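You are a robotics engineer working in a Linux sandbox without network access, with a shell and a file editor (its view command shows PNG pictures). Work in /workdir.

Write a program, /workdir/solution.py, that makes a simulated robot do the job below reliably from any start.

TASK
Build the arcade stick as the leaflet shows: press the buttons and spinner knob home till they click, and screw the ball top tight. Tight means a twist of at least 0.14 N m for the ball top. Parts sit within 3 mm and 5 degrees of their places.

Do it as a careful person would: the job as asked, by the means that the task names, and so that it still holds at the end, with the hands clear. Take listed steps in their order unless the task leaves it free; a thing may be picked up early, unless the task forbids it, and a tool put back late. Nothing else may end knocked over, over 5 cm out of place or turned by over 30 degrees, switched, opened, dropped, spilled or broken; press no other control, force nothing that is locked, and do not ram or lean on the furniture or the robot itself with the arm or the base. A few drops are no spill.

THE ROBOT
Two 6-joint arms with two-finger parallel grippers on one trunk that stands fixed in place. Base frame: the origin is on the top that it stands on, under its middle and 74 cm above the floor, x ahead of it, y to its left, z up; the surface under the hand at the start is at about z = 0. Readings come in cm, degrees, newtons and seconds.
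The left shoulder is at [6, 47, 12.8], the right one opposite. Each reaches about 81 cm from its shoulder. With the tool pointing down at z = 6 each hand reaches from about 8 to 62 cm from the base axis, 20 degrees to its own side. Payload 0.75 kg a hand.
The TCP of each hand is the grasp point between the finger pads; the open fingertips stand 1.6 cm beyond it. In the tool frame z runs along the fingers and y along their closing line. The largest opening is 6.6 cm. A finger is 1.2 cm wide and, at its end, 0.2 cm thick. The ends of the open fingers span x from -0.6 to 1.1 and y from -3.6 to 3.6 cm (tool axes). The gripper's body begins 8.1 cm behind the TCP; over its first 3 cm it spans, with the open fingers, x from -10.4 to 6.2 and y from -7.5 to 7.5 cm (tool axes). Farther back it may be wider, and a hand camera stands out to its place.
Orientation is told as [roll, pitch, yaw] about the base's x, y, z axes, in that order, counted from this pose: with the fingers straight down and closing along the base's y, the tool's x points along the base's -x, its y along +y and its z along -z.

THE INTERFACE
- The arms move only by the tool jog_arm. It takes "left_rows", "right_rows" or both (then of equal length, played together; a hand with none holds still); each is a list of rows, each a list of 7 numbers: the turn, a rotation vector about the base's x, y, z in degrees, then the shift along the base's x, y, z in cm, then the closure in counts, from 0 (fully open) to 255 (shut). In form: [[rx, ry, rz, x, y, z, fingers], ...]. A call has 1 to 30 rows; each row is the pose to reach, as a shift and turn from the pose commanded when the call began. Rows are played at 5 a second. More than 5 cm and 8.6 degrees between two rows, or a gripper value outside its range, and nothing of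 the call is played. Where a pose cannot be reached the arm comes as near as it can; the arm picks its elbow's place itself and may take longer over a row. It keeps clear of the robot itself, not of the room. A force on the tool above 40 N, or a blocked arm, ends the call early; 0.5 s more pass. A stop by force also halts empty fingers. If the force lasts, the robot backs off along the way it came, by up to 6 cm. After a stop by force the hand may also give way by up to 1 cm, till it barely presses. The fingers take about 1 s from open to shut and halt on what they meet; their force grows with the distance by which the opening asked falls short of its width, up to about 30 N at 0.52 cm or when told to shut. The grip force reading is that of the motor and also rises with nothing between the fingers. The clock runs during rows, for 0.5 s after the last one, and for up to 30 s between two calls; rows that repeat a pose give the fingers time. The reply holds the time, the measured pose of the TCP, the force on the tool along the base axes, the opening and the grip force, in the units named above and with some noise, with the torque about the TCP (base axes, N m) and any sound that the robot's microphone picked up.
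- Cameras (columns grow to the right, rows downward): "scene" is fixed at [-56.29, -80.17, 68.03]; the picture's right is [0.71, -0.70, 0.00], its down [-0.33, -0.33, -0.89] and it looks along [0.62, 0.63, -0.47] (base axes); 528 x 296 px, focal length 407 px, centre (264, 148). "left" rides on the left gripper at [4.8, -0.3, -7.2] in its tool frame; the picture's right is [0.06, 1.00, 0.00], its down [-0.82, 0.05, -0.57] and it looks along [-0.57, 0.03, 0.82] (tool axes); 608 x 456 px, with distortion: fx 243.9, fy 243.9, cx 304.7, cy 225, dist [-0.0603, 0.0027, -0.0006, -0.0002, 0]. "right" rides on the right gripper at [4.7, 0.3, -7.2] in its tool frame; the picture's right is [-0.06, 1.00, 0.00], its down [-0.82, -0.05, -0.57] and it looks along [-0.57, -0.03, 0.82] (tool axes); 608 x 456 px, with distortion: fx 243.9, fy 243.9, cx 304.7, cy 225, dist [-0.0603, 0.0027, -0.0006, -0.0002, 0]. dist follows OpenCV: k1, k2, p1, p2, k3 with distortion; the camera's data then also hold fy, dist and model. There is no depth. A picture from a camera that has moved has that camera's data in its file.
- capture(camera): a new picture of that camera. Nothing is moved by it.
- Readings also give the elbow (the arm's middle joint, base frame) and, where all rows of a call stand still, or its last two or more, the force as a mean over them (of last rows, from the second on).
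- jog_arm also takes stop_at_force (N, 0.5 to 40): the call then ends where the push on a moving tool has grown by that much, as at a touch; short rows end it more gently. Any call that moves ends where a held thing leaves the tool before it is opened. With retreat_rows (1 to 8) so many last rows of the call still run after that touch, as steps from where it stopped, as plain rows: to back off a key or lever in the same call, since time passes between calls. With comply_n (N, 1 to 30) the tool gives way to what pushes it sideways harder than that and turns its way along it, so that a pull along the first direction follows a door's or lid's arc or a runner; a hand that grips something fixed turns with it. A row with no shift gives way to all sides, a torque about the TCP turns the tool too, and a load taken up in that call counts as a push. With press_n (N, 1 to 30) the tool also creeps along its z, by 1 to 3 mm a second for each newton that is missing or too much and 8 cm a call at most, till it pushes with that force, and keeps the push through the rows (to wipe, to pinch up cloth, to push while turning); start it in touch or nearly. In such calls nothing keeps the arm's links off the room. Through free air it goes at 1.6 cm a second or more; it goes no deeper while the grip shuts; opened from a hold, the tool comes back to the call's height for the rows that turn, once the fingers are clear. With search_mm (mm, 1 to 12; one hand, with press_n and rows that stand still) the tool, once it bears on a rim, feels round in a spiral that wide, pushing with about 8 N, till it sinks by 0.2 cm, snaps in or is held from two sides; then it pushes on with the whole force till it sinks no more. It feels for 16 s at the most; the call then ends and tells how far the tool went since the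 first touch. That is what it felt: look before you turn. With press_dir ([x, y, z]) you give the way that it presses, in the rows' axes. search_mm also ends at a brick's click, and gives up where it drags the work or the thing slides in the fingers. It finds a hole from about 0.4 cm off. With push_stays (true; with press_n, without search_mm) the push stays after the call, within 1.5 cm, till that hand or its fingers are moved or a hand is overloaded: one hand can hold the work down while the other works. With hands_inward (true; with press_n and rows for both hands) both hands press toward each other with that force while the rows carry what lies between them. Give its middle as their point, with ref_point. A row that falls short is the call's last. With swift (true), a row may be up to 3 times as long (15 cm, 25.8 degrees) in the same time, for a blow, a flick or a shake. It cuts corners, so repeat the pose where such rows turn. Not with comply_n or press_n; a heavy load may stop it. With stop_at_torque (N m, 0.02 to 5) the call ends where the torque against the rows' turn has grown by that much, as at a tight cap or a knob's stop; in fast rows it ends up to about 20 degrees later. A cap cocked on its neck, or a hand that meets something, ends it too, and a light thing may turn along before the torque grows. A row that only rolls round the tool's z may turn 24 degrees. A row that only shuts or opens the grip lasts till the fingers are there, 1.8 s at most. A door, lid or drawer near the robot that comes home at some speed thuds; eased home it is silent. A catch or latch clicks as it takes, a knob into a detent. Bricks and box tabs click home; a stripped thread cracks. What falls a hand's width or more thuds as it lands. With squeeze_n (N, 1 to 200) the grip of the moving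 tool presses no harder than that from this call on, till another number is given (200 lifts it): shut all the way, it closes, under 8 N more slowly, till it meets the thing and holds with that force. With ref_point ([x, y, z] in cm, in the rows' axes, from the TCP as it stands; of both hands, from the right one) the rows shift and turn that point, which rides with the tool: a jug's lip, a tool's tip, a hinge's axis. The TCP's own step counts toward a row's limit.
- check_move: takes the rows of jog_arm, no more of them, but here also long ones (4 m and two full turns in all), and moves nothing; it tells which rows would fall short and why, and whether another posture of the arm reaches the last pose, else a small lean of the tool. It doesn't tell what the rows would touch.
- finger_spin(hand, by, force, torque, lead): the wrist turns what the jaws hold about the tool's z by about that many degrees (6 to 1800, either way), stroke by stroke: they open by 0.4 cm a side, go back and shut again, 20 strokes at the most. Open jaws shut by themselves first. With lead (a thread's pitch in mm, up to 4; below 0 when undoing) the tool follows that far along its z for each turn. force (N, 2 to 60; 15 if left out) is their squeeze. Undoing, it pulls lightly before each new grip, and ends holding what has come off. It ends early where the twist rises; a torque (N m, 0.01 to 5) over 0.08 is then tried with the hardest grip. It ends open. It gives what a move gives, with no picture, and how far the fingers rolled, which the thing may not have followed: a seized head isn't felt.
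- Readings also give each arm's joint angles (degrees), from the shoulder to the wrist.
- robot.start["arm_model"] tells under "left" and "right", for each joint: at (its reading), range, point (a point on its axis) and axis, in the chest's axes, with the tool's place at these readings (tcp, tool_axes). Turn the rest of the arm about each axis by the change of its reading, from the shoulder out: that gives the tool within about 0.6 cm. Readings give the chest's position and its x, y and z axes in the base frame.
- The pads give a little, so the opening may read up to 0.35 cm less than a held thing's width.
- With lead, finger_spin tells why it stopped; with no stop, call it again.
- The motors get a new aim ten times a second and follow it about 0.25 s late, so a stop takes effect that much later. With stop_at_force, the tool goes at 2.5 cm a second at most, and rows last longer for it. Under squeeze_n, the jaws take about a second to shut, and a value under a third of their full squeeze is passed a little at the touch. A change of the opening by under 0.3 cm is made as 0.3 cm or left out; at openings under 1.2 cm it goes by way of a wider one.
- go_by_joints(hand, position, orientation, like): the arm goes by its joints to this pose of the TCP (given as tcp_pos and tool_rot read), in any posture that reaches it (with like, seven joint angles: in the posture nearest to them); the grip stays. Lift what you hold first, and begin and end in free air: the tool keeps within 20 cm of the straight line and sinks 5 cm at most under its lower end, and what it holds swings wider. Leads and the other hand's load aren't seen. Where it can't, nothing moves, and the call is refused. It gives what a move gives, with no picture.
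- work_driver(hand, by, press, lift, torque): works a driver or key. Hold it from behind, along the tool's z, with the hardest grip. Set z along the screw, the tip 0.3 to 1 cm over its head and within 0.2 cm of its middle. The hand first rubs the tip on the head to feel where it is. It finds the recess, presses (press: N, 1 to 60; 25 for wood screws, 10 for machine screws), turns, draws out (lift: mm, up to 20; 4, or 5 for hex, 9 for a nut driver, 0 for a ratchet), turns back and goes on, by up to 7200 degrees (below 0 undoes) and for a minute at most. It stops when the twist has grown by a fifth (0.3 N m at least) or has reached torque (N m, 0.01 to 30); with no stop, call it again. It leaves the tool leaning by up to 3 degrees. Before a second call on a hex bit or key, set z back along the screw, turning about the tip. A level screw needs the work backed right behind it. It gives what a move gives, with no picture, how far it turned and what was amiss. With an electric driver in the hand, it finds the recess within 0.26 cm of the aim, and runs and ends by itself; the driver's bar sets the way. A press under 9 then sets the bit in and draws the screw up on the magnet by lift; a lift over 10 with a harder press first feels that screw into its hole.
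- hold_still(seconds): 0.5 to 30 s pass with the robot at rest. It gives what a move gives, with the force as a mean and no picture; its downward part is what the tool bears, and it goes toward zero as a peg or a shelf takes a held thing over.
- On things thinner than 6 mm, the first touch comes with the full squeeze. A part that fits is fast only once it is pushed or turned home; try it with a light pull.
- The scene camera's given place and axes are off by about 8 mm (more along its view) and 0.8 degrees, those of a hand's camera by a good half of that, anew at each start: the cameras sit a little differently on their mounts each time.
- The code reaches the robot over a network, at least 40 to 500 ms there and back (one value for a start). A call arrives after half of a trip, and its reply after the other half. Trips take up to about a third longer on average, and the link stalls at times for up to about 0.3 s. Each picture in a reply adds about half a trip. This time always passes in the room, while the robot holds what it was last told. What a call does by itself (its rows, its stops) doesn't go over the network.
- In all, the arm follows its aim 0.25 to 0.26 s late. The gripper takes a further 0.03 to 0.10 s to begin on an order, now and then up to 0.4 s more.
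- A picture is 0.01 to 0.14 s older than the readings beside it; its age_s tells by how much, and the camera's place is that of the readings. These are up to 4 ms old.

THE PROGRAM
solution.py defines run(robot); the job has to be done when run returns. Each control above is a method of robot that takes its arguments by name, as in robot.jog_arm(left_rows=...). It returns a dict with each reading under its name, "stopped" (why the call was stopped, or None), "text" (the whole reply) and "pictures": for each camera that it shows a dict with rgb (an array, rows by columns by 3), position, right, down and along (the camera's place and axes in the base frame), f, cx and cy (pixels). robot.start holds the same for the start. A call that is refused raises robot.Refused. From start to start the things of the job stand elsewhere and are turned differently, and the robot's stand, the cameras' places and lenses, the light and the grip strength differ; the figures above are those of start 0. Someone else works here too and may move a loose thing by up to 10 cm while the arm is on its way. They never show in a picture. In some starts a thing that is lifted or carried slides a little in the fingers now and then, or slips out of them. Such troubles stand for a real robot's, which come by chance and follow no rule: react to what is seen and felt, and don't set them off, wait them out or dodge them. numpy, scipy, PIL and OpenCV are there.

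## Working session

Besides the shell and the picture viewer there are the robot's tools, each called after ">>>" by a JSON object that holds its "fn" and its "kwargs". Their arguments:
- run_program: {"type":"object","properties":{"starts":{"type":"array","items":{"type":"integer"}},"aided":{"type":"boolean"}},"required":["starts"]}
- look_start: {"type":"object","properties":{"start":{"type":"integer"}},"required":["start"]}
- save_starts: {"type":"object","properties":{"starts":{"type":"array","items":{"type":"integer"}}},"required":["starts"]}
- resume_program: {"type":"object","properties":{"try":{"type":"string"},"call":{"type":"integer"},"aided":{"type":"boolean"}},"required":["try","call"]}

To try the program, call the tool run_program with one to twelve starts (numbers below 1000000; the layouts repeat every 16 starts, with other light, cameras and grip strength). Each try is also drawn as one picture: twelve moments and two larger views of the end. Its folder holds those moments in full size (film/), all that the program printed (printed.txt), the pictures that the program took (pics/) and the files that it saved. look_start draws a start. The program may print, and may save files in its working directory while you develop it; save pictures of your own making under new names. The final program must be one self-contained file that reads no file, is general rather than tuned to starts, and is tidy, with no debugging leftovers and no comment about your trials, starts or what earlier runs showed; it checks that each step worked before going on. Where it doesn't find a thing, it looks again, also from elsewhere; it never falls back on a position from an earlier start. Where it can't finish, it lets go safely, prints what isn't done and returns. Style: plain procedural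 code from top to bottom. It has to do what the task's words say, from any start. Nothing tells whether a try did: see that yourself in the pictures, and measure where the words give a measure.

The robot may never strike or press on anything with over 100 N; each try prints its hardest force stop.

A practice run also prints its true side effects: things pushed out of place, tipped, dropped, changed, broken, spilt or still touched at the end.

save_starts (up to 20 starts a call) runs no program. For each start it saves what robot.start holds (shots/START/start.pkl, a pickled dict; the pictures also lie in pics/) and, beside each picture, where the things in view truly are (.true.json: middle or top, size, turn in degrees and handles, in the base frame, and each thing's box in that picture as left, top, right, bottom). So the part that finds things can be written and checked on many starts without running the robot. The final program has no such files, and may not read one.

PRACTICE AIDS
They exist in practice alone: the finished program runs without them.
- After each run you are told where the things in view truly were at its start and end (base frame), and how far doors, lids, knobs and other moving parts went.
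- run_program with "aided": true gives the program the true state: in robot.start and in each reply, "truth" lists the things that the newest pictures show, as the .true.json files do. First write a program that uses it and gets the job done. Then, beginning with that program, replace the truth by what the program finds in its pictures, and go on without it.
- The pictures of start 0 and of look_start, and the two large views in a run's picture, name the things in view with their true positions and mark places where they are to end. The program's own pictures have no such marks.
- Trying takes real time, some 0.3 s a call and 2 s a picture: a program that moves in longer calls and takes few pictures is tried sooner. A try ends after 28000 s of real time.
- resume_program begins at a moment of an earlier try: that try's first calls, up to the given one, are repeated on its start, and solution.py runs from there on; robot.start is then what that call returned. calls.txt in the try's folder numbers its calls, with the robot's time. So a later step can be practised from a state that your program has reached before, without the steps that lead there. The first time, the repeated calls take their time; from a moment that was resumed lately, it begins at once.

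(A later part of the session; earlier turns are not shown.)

```bash
cd /workdir/dev; cat src/20_vision.py src/22_outline.py
```

```text
# ---------------------------------------------------------------- pictures

def project(view, points):
    """Pixels of points given in the camera's frame."""
    z = np.maximum(points[..., 2], 0.5)
    x, y = points[..., 0] / z, points[..., 1] / z
    k1, k2, p1, p2, k3 = view['dist']
    r2 = np.minimum(x * x + y * y, 5.0)
    gain = 1 + r2 * (k1 + r2 * (k2 + r2 * k3))
    return np.stack([view['f'] * (x * gain + 2 * p1 * x * y + p2 * (r2 + 2 * x * x)) + view['cx'],
                     view['fy'] * (y * gain + p1 * (r2 + 2 * y * y) + 2 * p2 * x * y) + view['cy']], -1)


def sight(view, pixels):
    """Directions of pixels in the camera's frame."""
    pixels = np.asarray(pixels, float)
    ray = np.concatenate([(pixels - [view['cx'], view['cy']]) / view['f'], np.ones_like(pixels[..., :1])], -1)
    for _ in range(12):
        ray[..., :2] += (pixels - project(view, ray)) / view['f']
    return unit(ray)


def camera_pose(view, x=None):
    return true_of(view['hand'], view['read'], x) @ mount(view['hand'], x)


def pixels_of(view, points):
    return project(view, apply(inverse(camera_pose(view)), points))


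def on_level(view, pixels, z):
    """Where the sight lines of pixels meet the height z."""
    camera = camera_pose(view)
    ray = sight(view, pixels) @ camera[:3, :3].T
    return camera[:3, 3] + ray * ((z - camera[2, 3]) / np.minimum(ray[..., 2], -1e-3))[..., None]


def sample(image, pixels, border=cv2.BORDER_REPLICATE):
    """The image's values at an array of pixels of any shape."""
    flat = pixels.reshape(-1, 2).astype(np.float32)
    grid = np.zeros((len(flat) // 1000 + 1, 1000, 2), np.float32)
    grid.reshape(-1, 2)[:len(flat)] = flat
    values = cv2.remap(image, grid, None, cv2.INTER_LINEAR, borderMode=border)
    return values.reshape(-1, *image.shape[2:])[:len(flat)].reshape(pixels.shape[:-1] + image.shape[2:])


def is_set(mask, pixels):
    return sample(mask, pixels, cv2.BORDER_CONSTANT) > 127


def paint(mask, pixels, value):
    hull = cv2.convexHull(np.clip(np.round(pixels), -3000, 3000).astype(np.int32).reshape(-1, 2))
    cv2.fillConvexPoly(mask, hull, value)


def shrunk(mask, pixels):
    return cv2.erode(mask, cv2.getStructuringElement(cv2.MORPH_ELLIPSE, (2 * pixels + 1,) * 2))


def finger_free(view):
    """The part of the picture that the fingers leave free."""
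    mask = np.full(view['image'].shape[:2], 255, np.uint8)
    to_camera = inverse(mount(view['hand']))
    for side in (-1, 1):
        for piece in FINGER_SHADOW:
            corners = (np.array(piece) + [0, view['opening'] / 2, 0]) * [1, side, 1]
            steps = np.linspace(0, 1, 6)[:, None, None]
            border = (corners * (1 - steps) + np.roll(corners, 1, 0) * steps).transpose(1, 0, 2)[:, ::-1]
            pixels = project(view, apply(to_camera, border.reshape(-1, 3)))
            cv2.fillPoly(mask, [np.round(pixels).astype(np.int32)], 0)
    mask[-25:] = 0
    return mask


def make_view(hand, picture):
    view = dict(picture, hand=hand, opening=S['reply'][hand + '_opening'], time=S['reply']['time_s'])
    view['read'] = picture_pose(picture) @ inverse(S['mount'][hand])
    view['image'] = cv2.GaussianBlur(picture['rgb'].astype(np.float32), (0, 0), 0.7)
    view['free'] = finger_free(view)
    forget_local_error(hand, view['read'])
    return view


# ---------------------------------------------------------------- fitting a model's edges to a picture

def find_edges(view, pixels, normals, tints, reach, either):
    """Along each normal, the offset and the strength of the clearest step of colour.

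    tints holds the direction in which the colour should step; where `either` is set, its sign is free.
    """
    steps = np.arange(-reach - 1.5, reach + 1.51, 0.5)
    along = normals[:, ::-1] * [1, -1]
    line = pixels[:, None] + steps[:, None] * normals[:, None]
    profile = sum(sample(view['image'], line + k * along[:, None]) for k in (-1.5, -0.5, 0.5, 1.5)) / 4
    level = np.einsum('nsc,nc->ns', profile, tints)
    rise, steps = level[:, 4:] - level[:, :-4], steps[2:-2]
    rise = np.where(either[:, None], np.abs(rise), rise)
    peaks = (rise[:, 1:-1] >= rise[:, :-2]) & (rise[:, 1:-1] > rise[:, 2:])
    k = np.argmax(peaks * rise[:, 1:-1] * np.exp(-0.5 * (steps[1:-1] / reach) ** 2), 1) + 1
    rows = np.arange(len(k))
    a, b, c = rise[rows, k - 1], rise[rows, k], rise[rows, k + 1]
    return steps[k] + 0.25 * np.clip((a - c) / np.minimum(a - 2 * b + c, -1e-6), -2, 2), b * peaks[rows, k - 1]


def outward_tint(colour):
    """The direction in which the picture's colour steps at the edge of a part."""
    rgb = np.array(COLOURS[colour], float)
    return -unit(rgb - rgb.mean() * (colour in HUES))


def pixel_slopes(view, T, points, normals):
    """How far each point moves along its normal in the picture, for small changes of the pose T."""
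    base = project(view, apply(T, points))
    moved = [project(view, apply(T @ offset(1e-4 * d), points)) for d in np.eye(6)]
    return np.stack([np.sum((m - base) * normals, 1) / 1e-4 for m in moved], 1)


def fit_edges(view, T, spread, edges_at, reaches, guess=None):
    """Refines the pose T of a model in the camera's frame; `spread` is T's covariance.

    edges_at(T) gives the visible edges: points, normals in the picture, tints and free signs.
    Returns the pose, its covariance, how many edge points were looked for and how many of them agree.
    """
    start, prior = T, np.linalg.inv(spread)
    T = T if guess is None else guess
    for reach in reaches:
        points, normals, tints, either = edges_at(T)
        if len(points) < 8:
            return start, spread, 0, 0
        pixels = project(view, apply(T, points))
        shift, strength = find_edges(view, pixels, normals, tints, reach, either)
        found = pixels + shift[:, None] * normals
        trust = np.clip((strength - 1.5) / 8, 0, 1) ** 2
        scale = max(reach / 5, 0.45)
        J = pixel_slopes(view, T, points, normals)
        for _ in range(6):
            miss = np.sum((project(view, apply(T, points)) - found) * normals, 1)
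            weight = trust / (1 + (miss / scale) ** 2) ** 1.5 / (2 * scale) ** 2
            information = J.T @ (J * weight[:, None]) + prior
            pull = J.T @ (weight * miss) + prior @ offset_of(inverse(start) @ T)
            T = T @ offset(-np.linalg.solve(information, pull))
    near = np.abs(miss) < np.maximum(0.9, 0.045 * view['f'] / apply(T, points)[:, 2])
    return T, np.linalg.inv(information), len(points), int(np.sum(near & (strength > 2.5)))


def picture_normals(view, T, points, outward, along):
    """Unit normals in the picture of edges that run `along` and have their outside towards `outward`."""
    pixels = project(view, apply(T, points))
    tangent = unit(project(view, apply(T, points + 0.02 * along)) - pixels)
    normals = tangent[:, ::-1] * [1, -1]
    side = np.sum(normals * (project(view, apply(T, points + 0.02 * outward)) - pixels), 1)
    return pixels, normals * np.where(side < 0, -1, 1)[:, None]


def reaches_for(view, T, spread, points, normals):
    """Ever narrower search ranges, beginning as wide as the pose's doubt asks."""
    J = pixel_slopes(view, T, points, normals)
    doubt = np.sqrt(np.percentile(np.einsum('ni,ij,nj->n', J, spread, J), 80))
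    return [r for r in (30, 22, 15, 10) if r < 3.5 * doubt] + [6, 4, 3]


# ---------------------------------------------------------------- the fingers in the picture

def finger_edges(view, T):
    points, along, outward = [], [], []
    for side in (-1, 1):
        for a, b, out, count in FINGER_EDGES:
            a, b = ((np.array(p) + [0, view['opening'] / 2, 0]) * [1, side, 1] for p in (a, b))
            points += list(np.linspace(a, b, count))
            along += [unit(b - a)] * count
            outward += [np.array(out) * [1, side, 1]] * count
    _, normals = picture_normals(view, T, np.array(points), np.array(outward), np.array(along))
    return np.array(points), normals, np.tile(unit([1, 1, 1]), (len(points), 1)), np.zeros(len(points), bool)


def see_fingers(view):
    """Learns where the camera sits on the hand from the fingers' outline."""
    def predict(x):
        return inverse(mount(view['hand'], x))
    T, spread = predict(S['x']), pose_spread(predict)
    reaches = reaches_for(view, T, spread, *finger_edges(view, T)[:2])
    seen, after, asked, agree = fit_edges(view, T, spread, lambda T: finger_edges(view, T), reaches)
    if agree < 0.85 * asked:
        return False
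    learn(predict, seen, spread, after)
    view['free'] = finger_free(view)
    return True


# ---------------------------------------------------------------- the case in the picture

def panel_marks():
    """Edges on the panel's face: point, outward direction, colour step, and how squarely it must face the eye."""
    marks = []

    def line(a, b, outward, tint, count, outline=False):
        marks.extend([*p, 0, *outward, 0, *unit(tint), -np.inf, 0 if outline else np.inf]
                     for p in np.linspace(a, b, count))

    for place, (u, v) in HOLES.items():
        rims = [(1.16 if place[0] == 'back' else 1.47, 0, unit([0.8, 0.9, 1.3]), -0.15, np.inf)]
        if place in S['fitted']:
            part = S['fitted'][place]
            radius, tint = SHAPES[part['kind']][1][0][0], outward_tint(part['colour'])
            rims = [(radius - 0.01, 0.21, tint, -0.7, 0.3), (radius - 0.03, 0.05, tint, 0.3, part['colour'] in HUES)]
        for radius, z, tint, least, most in rims:
            marks.extend([u + p[0], v + p[1], z, *unit(p), *tint, least, most] for p in ring(radius, 0, 20))
    for v, end, colour in STRIPES:
        for side in (-1, 1):
            line((-13.5, v + 0.343 * side), (end - 0.5, v + 0.343 * side), (0, side), -np.array(colour), 20)
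        line((end, v - 0.15), (end, v + 0.15), (1, 0), -np.array(colour), 4)
        if v > -8:
            line((-14.51, v - 0.15), (-14.51, v + 0.15), (-1, 0), -np.array(colour), 4)
    for side in (-1, 1):
        line((-14, 9.99 * side), (14, 9.99 * side), (0, side), (1, 1, 1), 26, outline=True)
        line((15.06 * side, -9), (15.06 * side, 9), (side, 0), (1, 0, -0.8), 14)
        line((16.19 * side, -9), (16.19 * side, 9), (side, 0), (0.3, 1, 1.3), 18, outline=True)
    for a, b, outward, count in LETTER_EDGES:
        line(a, b, outward, (-1, -1, -1), count)
    return np.array(marks)


def case_edges(view, T, marks, free):
    points, outward = marks[:, :3], marks[:, 3:6]
    pixels, normals = picture_normals(view, T, points, outward, np.cross(UP, outward))
    eye = inverse(T)[:3, 3]
    facing = np.sum((eye - points) * outward, 1) / eye[2]
    ok = (apply(T, points)[:, 2] > 3) & is_set(free, pixels) & (facing > marks[:, 9]) & (facing < marks[:, 10])
    return points[ok], normals[ok], marks[ok, 6:9], np.zeros(ok.sum(), bool)


def see_case(view, least=0.7):
    """Learns the case's place and the arm's errors from its edges. Tells whether they agree; None if few are in view."""
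    def predict(x):
        return inverse(camera_pose(view, x)) @ case_pose(x)
    marks, free = panel_marks(), shrunk(view['free'], 5)
    free[:4] = free[:, :4] = free[:, -4:] = 0
    for place, part in S['fitted'].items():
        piece = SHAPES[part['kind']][-1]
        home = seat_pose(place, SEATS[part['kind']]['home'])
        blank_out(view, free, apply(home, np.vstack([ring(radius, z, 16) for radius, z in piece])))
    T, spread = predict(S['x']), pose_spread(predict)
    points, normals = case_edges(view, T, marks, free)[:2]
    if len(points) < 25:
        return None
    reaches = reaches_for(view, T, spread, points, normals)
    seen, after, asked, agree = fit_edges(view, T, spread, lambda T: case_edges(view, T, marks, free), reaches)
    view['agree'] = asked, agree
    if asked < 18 or agree < least * asked:
        return False
    learn(predict, seen, spread, after)
    return True


def catch_case(view):
    """Sees the case with a hand whose errors are still unknown, from several guesses of those of its wrist."""
    wrist, before = np.arange(51)[SLOT[view['hand']]][3:5], S['x']
    for guess in sorted(itertools.product(np.array([0, -4, 4, -8, 8]) * DEG, repeat=2), key=norm):
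        S['x'] = before.copy()
        S['x'][wrist] += guess
        if see_case(view, 0.85):
            return True
    S['x'] = before
    return False


def find_case(view):
    """Searches a picture for the panel's three stripes. Returns how well they match, and the case's x, y and yaw."""
    scale = 3.0
    grid = np.stack(np.meshgrid(np.arange(-5, 65, 1 / scale), np.arange(-45, 45, 1 / scale), indexing='ij'), -1)
    pixels = pixels_of(view, np.concatenate([grid, np.full_like(grid[..., :1], PANEL_Z)], -1))
    top = sample(view['image'], pixels)
    tint = (top - top.mean(-1, keepdims=True)) / (top.mean(-1, keepdims=True) + 15)
    tint *= is_set(view['free'], pixels)[..., None]
    layers = [np.clip(tint @ unit(colour - np.mean(colour)), 0, 0.4).astype(np.float32) for _, _, colour in STRIPES]
    cells = np.stack(np.meshgrid(*[np.arange(-11, 11.01, 1 / scale)] * 2, indexing='ij'), -1)
    middle = np.array([-6.0, -7.8])
    best = (0, None)
    for yaw in np.arange(0, 360, 3) * DEG:
        u, v = (cells @ spin(yaw)[:2, :2] + middle).transpose(2, 0, 1)
        match = 1
        for layer, (at, end, _) in zip(layers, STRIPES):
            pattern = ((abs(v - at) < 0.45) & (u > -14.5) & (u < end)).astype(np.float32)
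            match = match * np.maximum(cv2.matchTemplate(layer, pattern / pattern.sum(), cv2.TM_CCORR), 0) / 0.4
        i, j = np.unravel_index(match.argmax(), match.shape)
        if match[i, j] ** (1 / 3) > best[0]:
            best = (match[i, j] ** (1 / 3), np.r_[grid[i, j] + 11 - spin(yaw)[:2, :2] @ middle, yaw])
    return best


# ---------------------------------------------------------------- a part in the picture

def hulls_of(view, T, part):
    """For each convex piece of a part at T in the camera's frame: its outline's points and their pixels.

    What is sunk into the panel is left out.
    """
    hulls = []
    for piece in SHAPES[part['kind']]:
        points = np.vstack([ring(radius, max(z, part.get('sunk', 0)), 48) for radius, z in piece])
        pixels = project(view, apply(T, points))
        order = cv2.convexHull(pixels.astype(np.float32), returnPoints=False)[:, 0]
        hulls.append((points[order], pixels[order]))
    return hulls


def outline(view, T, part):
    """Points all round a part's outline, and the outward normals there in the picture."""
    hulls = hulls_of(view, T, part)
    outward = [unit((np.roll(pixels, -1, 0) - pixels)[:, ::-1] * [1, -1]) for _, pixels in hulls]
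    all_points, all_normals = [], []
    for own, (points, pixels) in enumerate(hulls):
        lengths = np.linalg.norm(np.roll(pixels, -1, 0) - pixels, axis=1) + 1e-9
        ends = np.cumsum(lengths)
        at = np.linspace(0, ends[-1], int(np.clip(ends[-1] / 3, 24, 90)), endpoint=False)
        k = np.searchsorted(ends, at)
        between = points[k] + (np.roll(points, -1, 0) - points)[k] * (1 - (ends[k] - at) / lengths[k])[:, None]
        seen, keep = project(view, apply(T, between)), np.ones(len(at), bool)
        for other, (_, corners) in enumerate(hulls):
            if other != own:
                keep &= np.einsum('nkc,kc->nk', seen[:, None] - corners, outward[other]).max(1) > 0.3
        all_points.append(between[keep])
        all_normals.append(outward[own][k][keep])
    return np.vstack(all_points), np.vstack(all_normals)


def part_edges(view, T, part, free, close):
    """A part's edges for fit_edges. Once the fit is close, the outline's steps of colour are taken from the picture."""
    points, normals = outline(view, T, part)
    pixels = project(view, apply(T, points))
    tints = np.tile(outward_tint(part['colour']), (len(points), 1))
    if close:
        tints = unit(sample(view['image'], pixels + 2 * normals) - sample(view['image'], pixels - 2 * normals))
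    either = np.full(len(points), part['colour'] not in HUES and not close)
    eye = inverse(T)[:3, 3]
    if part['kind'] in CREASES and norm(eye) < view['f'] / 18 and unit(eye - 2 * UP)[2] > 0.3:
        radius, z, sign = CREASES[part['kind']]
        rim = apply(frame(spin(np.arctan2(eye[1], eye[0]))), ring(radius, z, 70)[np.arange(-15, 16)])
        outward = unit(rim * [1, 1, 0])
        normals = np.vstack([normals, picture_normals(view, T, rim, outward, np.cross(UP, outward))[1]])
        points, tints = np.vstack([points, rim]), np.vstack([tints, np.tile(sign * unit([1, 1, 1]), (len(rim), 1))])
        either = np.r_[either, np.zeros(len(rim), bool)]
    ok = is_set(free, project(view, apply(T, points)))
    return points[ok], normals[ok], tints[ok], either[ok]


def fit_part(view, T, spread, part, free):
    """Fits a part's outline. Returns its pose in the camera's frame, the covariance, and the share that agrees."""
    points, normals = outline(view, T, part)
    reaches = reaches_for(view, T, spread, points, normals)
    rough = fit_edges(view, T, spread, lambda T: part_edges(view, T, part, free, False), reaches)[0]
    T, after, asked, agree = fit_edges(view, T, spread, lambda T: part_edges(view, T, part, free, True), (2.5, 2), rough)
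    return T, after, agree / max(asked, 0.5 * len(points))
```

```bash
cd /workdir/dev; cat src/24_room.py src/26_detect.py
```

```text
# ---------------------------------------------------------------- the leaflet and the peg board

def grid_of(xs, ys, z):
    return np.stack(np.broadcast_arrays(xs[:, None], ys[None], float(z)), -1)


def box_points(low, high, count=5):
    return np.stack(np.meshgrid(*np.linspace(low, high, count).T), -1).reshape(-1, 3)


def blank_out(view, mask, points):
    """Clears from a mask what a convex body covers in the picture."""
    points = apply(inverse(camera_pose(view)), points)
    ahead = points[:, 2] > 0.4 * np.hypot(points[:, 0], points[:, 1])
    if ahead.sum() > 2:
        paint(mask, project(view, points[ahead]), 0)


def find_leaflet(views):
    """Matches the leaflet's print on all the leaning planes ahead. Returns the match and the middle of its foot."""
    pattern = np.full((300, 420), 1.0, np.float32)
    for shade, corners in LEAFLET_PRINT:
        cv2.fillConvexPoly(pattern, np.int32(np.reshape(corners, (-1, 2)) * 10 + [210, 0]), shade)
    pattern = cv2.resize(pattern, (42, 30), interpolation=cv2.INTER_AREA)
    up, across = np.meshgrid(np.arange(30) + 0.5, np.arange(-60, 60) + 0.5, indexing='ij')
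    face = np.stack([up * np.cos(LEAFLET_LEAN), -across, up * np.sin(LEAFLET_LEAN)], -1)
    shades = [cv2.GaussianBlur(view['image'].mean(-1), (0, 0), 2) for view in views]
    cameras = [inverse(camera_pose(view)) for view in views]
    best = (0, None)
    for yaw in np.arange(-30, 31, 2.5) * DEG:
        for distance in np.arange(32, 72, 0.7):
            T = frame(spin(yaw), spin(yaw) @ [distance, 0, 0])
            pixels = [project(view, apply(camera @ T, face)) for view, camera in zip(views, cameras)]
            seen = np.array([is_set(view['free'], p) for view, p in zip(views, pixels)])
            strip = np.sum(seen * [sample(shade, p) for shade, p in zip(shades, pixels)], 0) / (seen.sum(0) + 1e-3)
            strip[~seen.any(0)] = strip.mean()
            match = cv2.matchTemplate(strip.astype(np.float32), pattern, cv2.TM_CCOEFF_NORMED)[0]
            if match.max() > best[0]:
                best = (match.max(), T @ frame(None, [0, 39 - match.argmax(), 0]))
    return best


def table_mask(view):
    """The part of the picture in which the table top may be seen."""
    mask = view['free'].copy()
    blank_out(view, mask, apply(case_pose(), box_points([-16.6, -10.4, -PANEL_Z], [16.6, 10.4, 0.2], 9)))
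    if S['leaflet'] is not None:
        corners = box_points([-0.7, -22, 0], [20, 22, 27], 9)
        corners[:, 2] = np.minimum(corners[:, 2], (corners[:, 0] + 0.7) * np.tan(LEAFLET_LEAN))
        blank_out(view, mask, apply(S['leaflet'], corners))
    for x, y, radius, height in posts():
        blank_out(view, mask, np.vstack([ring(radius, z, 16) for z in (0, height)]) + [x, y, 0])
    return mask


def posts():
    """The robot's own feet as upright cylinders: x, y, radius and height."""
    return [(0, 0, 5.3, 9)] + [(*S['shoulder'][hand][:2], 9.5, 5) for hand in HANDS]


def balanced(view):
    """The picture's colours in units of the table's colour."""
    if 'balanced' not in view:
        pixels = pixels_of(view, grid_of(np.arange(-5, 62.0), np.arange(-60, 60.0), 0))
        values = sample(view['image'], pixels[is_set(table_mask(view), pixels)])
        values = values[(values.min(1) > 0.6 * values.max(1)) & (values.min(1) > 40)]
        if len(values) > 150:
            S['table colour'][view['hand']] = np.median(values, 0)
        view['balanced'] = (view['image'] / S['table colour'][view['hand']]).astype(np.float32)
    return view['balanced']


def find_board(views, washer):
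    """The pose of the wooden board, whose middle peg holds the washer."""
    def wood(T):
        points = apply(T, box_points([-9, -2, 1], [9, 2, 1], 8))
        total = 0
        for view in views:
            pixels = pixels_of(view, points)
            red, green, blue = sample(balanced(view), pixels).T
            total += np.sum(is_set(view['free'], pixels) & (blue < 0.72 * red) & (green > 0.65 * red))
        return total
    return max((frame(spin(yaw), washer[:3, 3] * [1, 1, 0]) for yaw in np.arange(0, 180, 4) * DEG), key=wood)


# ---------------------------------------------------------------- finding the loose parts

def middle_of(part):
    return apply(part['pose'], [0, 0, SHAPES[part['kind']][-1][-1][1] / 2])


def resting(kind, middle, axis, level):
    """The pose of a part whose middle is over a point and which touches a level."""
    rim = np.vstack(SHAPES[kind])
    axis = unit(axis)
    foot = np.asarray(middle) - axis * rim[-1, 1] / 2
    foot[2] = level - np.min(rim[:, 1] * axis[2] - rim[:, 0] * np.hypot(*axis[:2]))
    return frame(swing(UP, axis), foot)


def colour_map(view, colour):
    """How much each pixel looks like a colour, from 0 to 1."""
    if colour not in view:
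        hue, saturation, value = cv2.split(cv2.cvtColor(balanced(view), cv2.COLOR_RGB2HSV))
        own, width = HUES[colour]
        view[colour] = (np.clip(saturation / 0.7, 0, 1) * np.clip((value - 0.1) / 0.1, 0, 1)
                        * np.clip(2 - np.abs((hue - own + 180) % 360 - 180) / width, 0, 1))
    return view[colour]


def edge_map(view):
    """For each pixel, the tensor of the fine steps in shade: xx, xy and yy."""
    if 'edges' not in view:
        shade = cv2.GaussianBlur(np.log(balanced(view) + 0.1), (0, 0), 0.6)
        down, right = np.gradient(shade - cv2.GaussianBlur(shade, (0, 0), 4), axis=(0, 1))
        tensor = np.stack([right * right, right * down, down * down], -1).mean(2)
        view['edges'] = cv2.GaussianBlur(tensor, (0, 0), 0.7)
    return view['edges']


def edge_along(view, pixels, normals):
    """How clearly an edge with these normals runs through the pixels, from -1 to 1."""
    xx, xy, yy = np.moveaxis(sample(edge_map(view), pixels), -1, 0)
    across = np.abs(normals[:, 0] ** 2 * xx + 2 * normals[:, 0] * normals[:, 1] * xy + normals[:, 1] ** 2 * yy)
    return (np.sqrt(across) - np.sqrt(np.abs(xx + yy - across))) / (np.sqrt(xx + yy) + 0.004)


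def outline_match(view, part, reach):
    """Slides a part's outline over the picture. Returns how well it matches at best, and the shift in pixels."""
    T = inverse(camera_pose(view)) @ part['pose']
    points, normals = outline(view, T, part)
    coloured = part['colour'] in HUES
    if not coloured:
        rims = np.vstack([ring(*rim, 40) for rim in FACE_RIMS[part['kind']][int(inverse(T)[2, 3] > 1)]])
        outward = unit(rims * [1, 1, 0])
        points = np.vstack([points, rims])
        normals = np.vstack([normals, picture_normals(view, T, rims, outward, np.cross(UP, outward))[1]])
    steps = np.linspace(-reach, reach, 2 * min(int(reach), 9 if coloured else 30) + 1)
    shifts = grid_of(steps, steps, 0)[..., :2].reshape(-1, 2)
    pixels = project(view, apply(T, points)) + shifts[:, None]
    seen = is_set(view['free'], pixels)
    if coloured:
        layer, gap = colour_map(view, part['colour']), normals * max(1.3, reach / 9, 0.11 * view['f'] / T[2, 3])
        step = np.clip((sample(layer, pixels - gap) - sample(layer, pixels + gap)) / 0.6, -1, 1)
        weights = np.ones((len(points), 1))
    else:
        step = 1.8 * edge_along(view, pixels, normals)
        weights = (normals @ ring(1, 0, 12)[:6, :2].T) ** 4
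    by_direction = (step * seen) @ weights / np.maximum(seen @ weights, 0.7 * weights.sum(0))
    match = (by_direction.mean(1) + by_direction.min(1)) / 2
    return match.max(), shifts[match.argmax()]


def settle_on(view, part, reach):
    """Moves a guessed part, by up to `reach`, to where its outline matches the picture."""
    middle, camera = middle_of(part), camera_pose(view)
    away = apply(inverse(camera), middle)
    slid, shift = outline_match(view, part, reach * view['f'] / away[2])
    pose = shifted(part['pose'], on_level(view, pixels_of(view, middle) + shift, middle[2]) - middle)
    turns = [0.06, 0.06, 0.25] if lean_of(part) > FALLEN else [0.002] * 3
    shifts = [0.3, 0.3, 0.4] if part['kind'] == 'ball' else [0.2, 0.2, 0.15]
    doubt = spread_in(shifted(pose, -apply(pose, [0, 0, 1])), turns + shifts)
    T, _, share = fit_part(view, inverse(camera) @ pose, doubt, part, view['free'])
    part = dict(part, pose=camera @ T, time=view['time'], scale=view['f'] / norm(away))
    match = outline_match(view, part, 0)[0]
    if part['colour'] not in HUES and match < slid - 0.03:
        part['pose'], match = pose, slid
    part['match'] = 0.75 * match + 0.25 * share - face_misfit(view, part)
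    u, v, _ = apply(inverse(case_pose()), middle_of(part))
    if part['level'] == PANEL_Z and part['colour'] not in HUES and u > LETTERS[0] and v < LETTERS[1]:
        part['match'] -= 0.35
    if part['kind'] == 'ball':
        seen = middle_of(part)
        part['match'] -= 0.3 * max(abs(seen[2] - middle[2]) - 0.6, 0)
        part['pose'] = shifted(part['pose'], on_level(view, pixels_of(view, seen), middle[2]) - seen)
    return part


def face_misfit(view, part):
    """How much speaks against a part in what lies inside its outline.

    A washer has a hole; a button has a crease round its plunger and an edge round its foot.
    """
    def on_ring(layer, radius, z):
        return sample(layer, pixels_of(view, apply(part['pose'], ring(radius, z, 24))))
    kind = part['kind']
    if kind == 'washer':
        return 0.5 * np.mean(on_ring(colour_map(view, 'red'), 0.4, 0.2))
    eye = unit(apply(inverse(part['pose']), camera_pose(view)[:3, 3]) - UP)
    if kind not in ('large', 'small') or -0.3 < eye[2] < 0.5:
        return 0.06
    light, near = balanced(view).max(-1) + 0.01, ring(1, 0, 24) @ eye > 0
    if eye[2] > 0:
        radius = SHAPES[kind][2][0][0]
        wall = np.min([on_ring(light, radius + out, 2.05) for out in (-0.04, 0.04)], 0)
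        beside = np.minimum(on_ring(light, radius - 0.25, 2.4), on_ring(light, radius + 0.27, 1.96))
        part['crease'] = np.median((1 - wall / beside)[near])
        evidence = part['crease'] / 0.06 - 0.7 * (part['colour'] in HUES or part['scale'] > CLOSE)
    else:
        radius = SHAPES[kind][0][0][0]
        deep, face, wall = (np.log(on_ring(light, radius + out, z)) for out, z in ((-0.5, 0), (-0.17, 0), (0.1, 0.25)))
        evidence = np.mean((np.abs(face - wall) - 1.5 * np.abs(face - deep))[near]) / 0.05
    return 0.2 * np.clip(1 - evidence, 0, 1.5 if part['colour'] == 'white' else 1) * np.clip(part['scale'] / 13, 0.7 * (part['colour'] == 'white'), 1) ** 2


def identify(view, pixel, colours, level):
    """The part that explains best what the picture shows round a pixel."""
    def guess(kind, colour, axis, under=level):
        part = dict(kind=kind, colour=colour, level=under, pose=resting(kind, [0, 0, 0], axis, under))
        middle = middle_of(part)
        return dict(part, pose=shifted(part['pose'], on_level(view, pixel, middle[2]) - middle))
    kinds = sorted({(kind, colour) for kind, colour, place in STEPS if colour in colours and place not in S['fitted']})
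    if not kinds:
        return None
    guesses = [guess(kind, colour, UP) for kind, colour in kinds]
    if level == 0 and ('washer', 'red') in kinds:
        guesses.append(guess('washer', 'red', UP, PEG_Z))
    reach = 0.6 if colours[0] in HUES else 1.9
    best = max((settle_on(view, part, reach) for part in guesses), key=lambda part: part['match'])
    upset = S['upset'].intersection(kinds)
    if best['match'] > (0.72 if best.get('crease', 0) > 0.12 else 0.86) or (best['scale'] < CLOSE and not upset):
        return best
    fallen = [guess(kind, colour, axis) for kind, colour in kinds for lean in np.array(FALLS.get(kind, ())) * DEG
              for axis in ring(np.sin(lean), np.cos(lean), 1 if lean > 3 else 16)]
    for part in sorted(fallen, key=lambda part: -outline_match(view, part, reach * best['scale'])[0])[:8]:
        part = settle_on(view, part, reach)
        part['match'] -= 0.03 if (part['kind'], part['colour']) in upset else 0.22
        best = max(best, part, key=lambda part: part['match'])
    return best


def seeds(view, mask, level):
    """Pixels at which a part may stand on a level, each with the colours that it may have."""
    camera = camera_pose(view)[:3, 3]
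    span = min(1.3 * (camera[2] - level), 40)
    grid = grid_of(*(np.arange(c - span, c + span, 0.25) for c in camera[:2]), level + 1.3)
    pixels = pixels_of(view, grid)
    valid = (is_set(mask, pixels) & (np.linalg.norm((grid - camera)[..., :2], axis=-1) < span)
             & (grid[..., 0] > -12) & (grid[..., 0] < 70) & (np.abs(grid[..., 1]) < 72))
    found, coloured = [], np.zeros(valid.shape, bool)
    for colour in HUES:
        patch = (sample(colour_map(view, colour), pixels) > (0.55 if colour == 'red' else 0.7)) & valid
        coloured |= patch
        patch = ndimage.binary_fill_holes(patch if level else ndimage.binary_closing(patch))
        patch = ndimage.binary_opening(patch, iterations=2 if level else 1)
        labels, count = ndimage.label(patch)
        found += [(pixels[labels == k].mean(0), (colour,)) for k in range(1, count + 1)
                  if 0.5 < np.sum(labels == k) / 16 < 25]
    shade = cv2.GaussianBlur(balanced(view)[..., 1], (0, 0), 0.8)
    least = 1.25 * np.median(sample(shade, pixels[valid])) if level and valid.any() else 0.35
    bright = (sample(shade, pixels) > least) & (sample(balanced(view), pixels).std(-1) < 0.08)
    steep = np.hypot(*np.gradient(np.log(shade + 0.05))).astype(np.float32)
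    busy = ndimage.binary_opening(bright, iterations=2) if level else np.clip(sample(steep, pixels) / 0.02 - 0.4, 0, 1)
    busy = np.float32(busy * (bright & valid & ~ndimage.binary_dilation(coloured, iterations=4)))
    blob = cv2.GaussianBlur(busy, (0, 0), 4) - cv2.GaussianBlur(busy, (0, 0), 9)
    peaks = (blob == ndimage.maximum_filter(blob, 17)) & (blob > (0.2 if level else 0.13)) & valid
    return found + [(pixel, ('white', 'grey')) for pixel in pixels[peaks]]


def is_likely(view, part):
    """Whether a part shows in full and, if it has no colour to tell it by, stands free on the table."""
    inside = np.vstack([ring(0.9 * r, z, 12) for r, z in np.vstack(SHAPES[part['kind']])])
    pixels = pixels_of(view, apply(part['pose'], inside))
    if is_set(view['free'], pixels).mean() < 0.8 or part['match'] < 0.45:
        return False
    if part['colour'] in HUES:
        return True
    values = sample(balanced(view), pixels)
    if np.mean((values.min(1) > 0.7 * values.max(1)) & (values.max(1) > (0.1 if part['level'] else 0.25))) < 0.9:
        return False
    if part['level']:
        return box_gap(case_pose(), middle_of(part), 15, 9.5, 99) < 0
    around = sample(balanced(view)[..., 1], pixels_of(view, ring(3.2, -0.5, 32) + middle_of(part)))
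    on_table = np.mean(around > 0.6 * max(around.max(), 0.85)) > 0.6 or (part['match'] > 0.55 and part['scale'] > CLOSE)
    return on_table and room_at(middle_of(part)[None], 0, [])[0] > 0.8


def panel_mask(view):
    """The part of the picture in which a loose part may be seen on the panel."""
    outside = np.full_like(view['free'], 255)
    blank_out(view, outside, apply(case_pose(), box_points([-15.5, -9.7, 1.3], [15.5, 9.7, 1.3], 9)))
    mask = view['free'] & ~outside
    for place, part in S['fitted'].items():
        home = seat_pose(place, SEATS[part['kind']]['home'])
        rims = [ring(radius + 0.25, max(z, PANEL_Z - home[2, 3]), 16) for radius, z in np.vstack(SHAPES[part['kind']])]
        blank_out(view, mask, apply(home, np.vstack(rims)))
    return mask


def apart(a, b):
    return norm((middle_of(a) - middle_of(b))[:2])


def alike(colour, other):
    return colour == other or (colour not in HUES and other not in HUES)


def forget(part):
    S['parts'] = [other for other in S['parts'] if other is not part]


def note_parts(view, levels=(0,)):
    """Brings the list of loose parts up to date with a picture."""
    camera = camera_pose(view)[:3, 3]
    for level in levels:
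        mask = panel_mask(view) if level else table_mask(view)
        starts = seeds(view, mask, level)
        known = [old for old in S['parts'] if (old['level'] == PANEL_Z) == (level == PANEL_Z)]
        for old in known:
            pixel, scale = pixels_of(view, middle_of(old)), view['f'] / norm(middle_of(old) - camera)
            if scale > CLOSE and is_set(mask, pixel[None])[0] and all(norm(pixel - at) > scale for at, _ in starts):
                starts.append((pixel, [colour for colour in COLOURS if alike(colour, old['colour'])]))
        found = [identify(view, pixel, colours, level) for pixel, colours in starts]
        found = sorted((part for part in found if part and is_likely(view, part)), key=lambda part: part['match'])
        for old in known:
            away = middle_of(old) - camera
            if (norm(away[:2]) < min(-1.1 * away[2], 35)
                    and is_set(mask, pixels_of(view, middle_of(old) + ring(2.2, 0, 12))).all()
                    and not any(apart(old, part) < 2.5 and alike(old['colour'], part['colour']) for part in found)):
                old['votes'] -= 0.2 if norm(away) > view['f'] / CLOSE else 0.6
        for part in found:
            same = [old for old in S['parts'] if apart(old, part) < 2.5 and alike(old['colour'], part['colour'])]
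            votes = min(part['match'] - 0.42 + sum(max(old['votes'], 0) for old in same), 1.0)
            best = part if part['scale'] > CLOSE else max([part] + same, key=lambda p: p['scale'] * (p['match'] - 0.4))
            if part['kind'] == 'ball' and part['scale'] > CLOSE:
                see_hole(view, part)
            for old in same:
                forget(old)
            S['parts'].append(dict(best, votes=votes, tries=max((old['tries'] for old in same), default=0)))
    S['parts'] = [part for part in S['parts'] if part['votes'] > 0]


def see_hole(view, ball):
    """Notes how the ball lies if the picture shows its hole, or that it is not known if the hole ought to show."""
    camera = camera_pose(view)[:3, 3]
    centre = apply(ball['pose'], [0, 0, 1.55])
    across = grid_of(*[np.linspace(-0.9, 0.9, 61)] * 2, 0)
    inside = np.linalg.norm(across, axis=-1) < 0.9
    across[..., 2] = np.sqrt(np.maximum(1 - np.sum(across ** 2, -1), 0))
    directions = across @ swing(UP, camera - centre).T
    pixels = pixels_of(view, centre + 1.55 * directions)
    inside &= is_set(view['free'], pixels)
    red = sample(balanced(view)[..., 0], pixels)
    around = cv2.morphologyEx(red, cv2.MORPH_CLOSE, cv2.getStructuringElement(cv2.MORPH_ELLIPSE, (19, 19)))
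    dark = np.where(inside, cv2.GaussianBlur(red, (0, 0), 1.5) / (around + 0.02), 1)
    ball['dark'] = dark.min()
    if dark.min() < 0.52:
        labels = ndimage.label(dark < (dark.min() + 1) / 2)[0]
        S['ball axis'] = -unit(directions[labels == labels.flat[dark.argmin()]].mean(0))
        S['upset'].add(('ball', 'red'))
    elif S['ball axis'] is not None and angle_between(S['ball axis'], centre - camera) < 35 * DEG:
        S['ball axis'] = None


def taken_as(part, kind):
    """A seen part as one of a kind. A ball whose hole was not found is taken to have it where it was not looked for."""
    if kind == part['kind'] != 'ball':
        return part
    axis = UP if kind != 'ball' else S['ball axis']
    if axis is None:
        axis = S['ball guess']
    level = part['level'] if kind == 'washer' or part['level'] != PEG_Z else 0
    return dict(part, kind=kind, level=level, pose=resting(kind, middle_of(part), axis, level))
```

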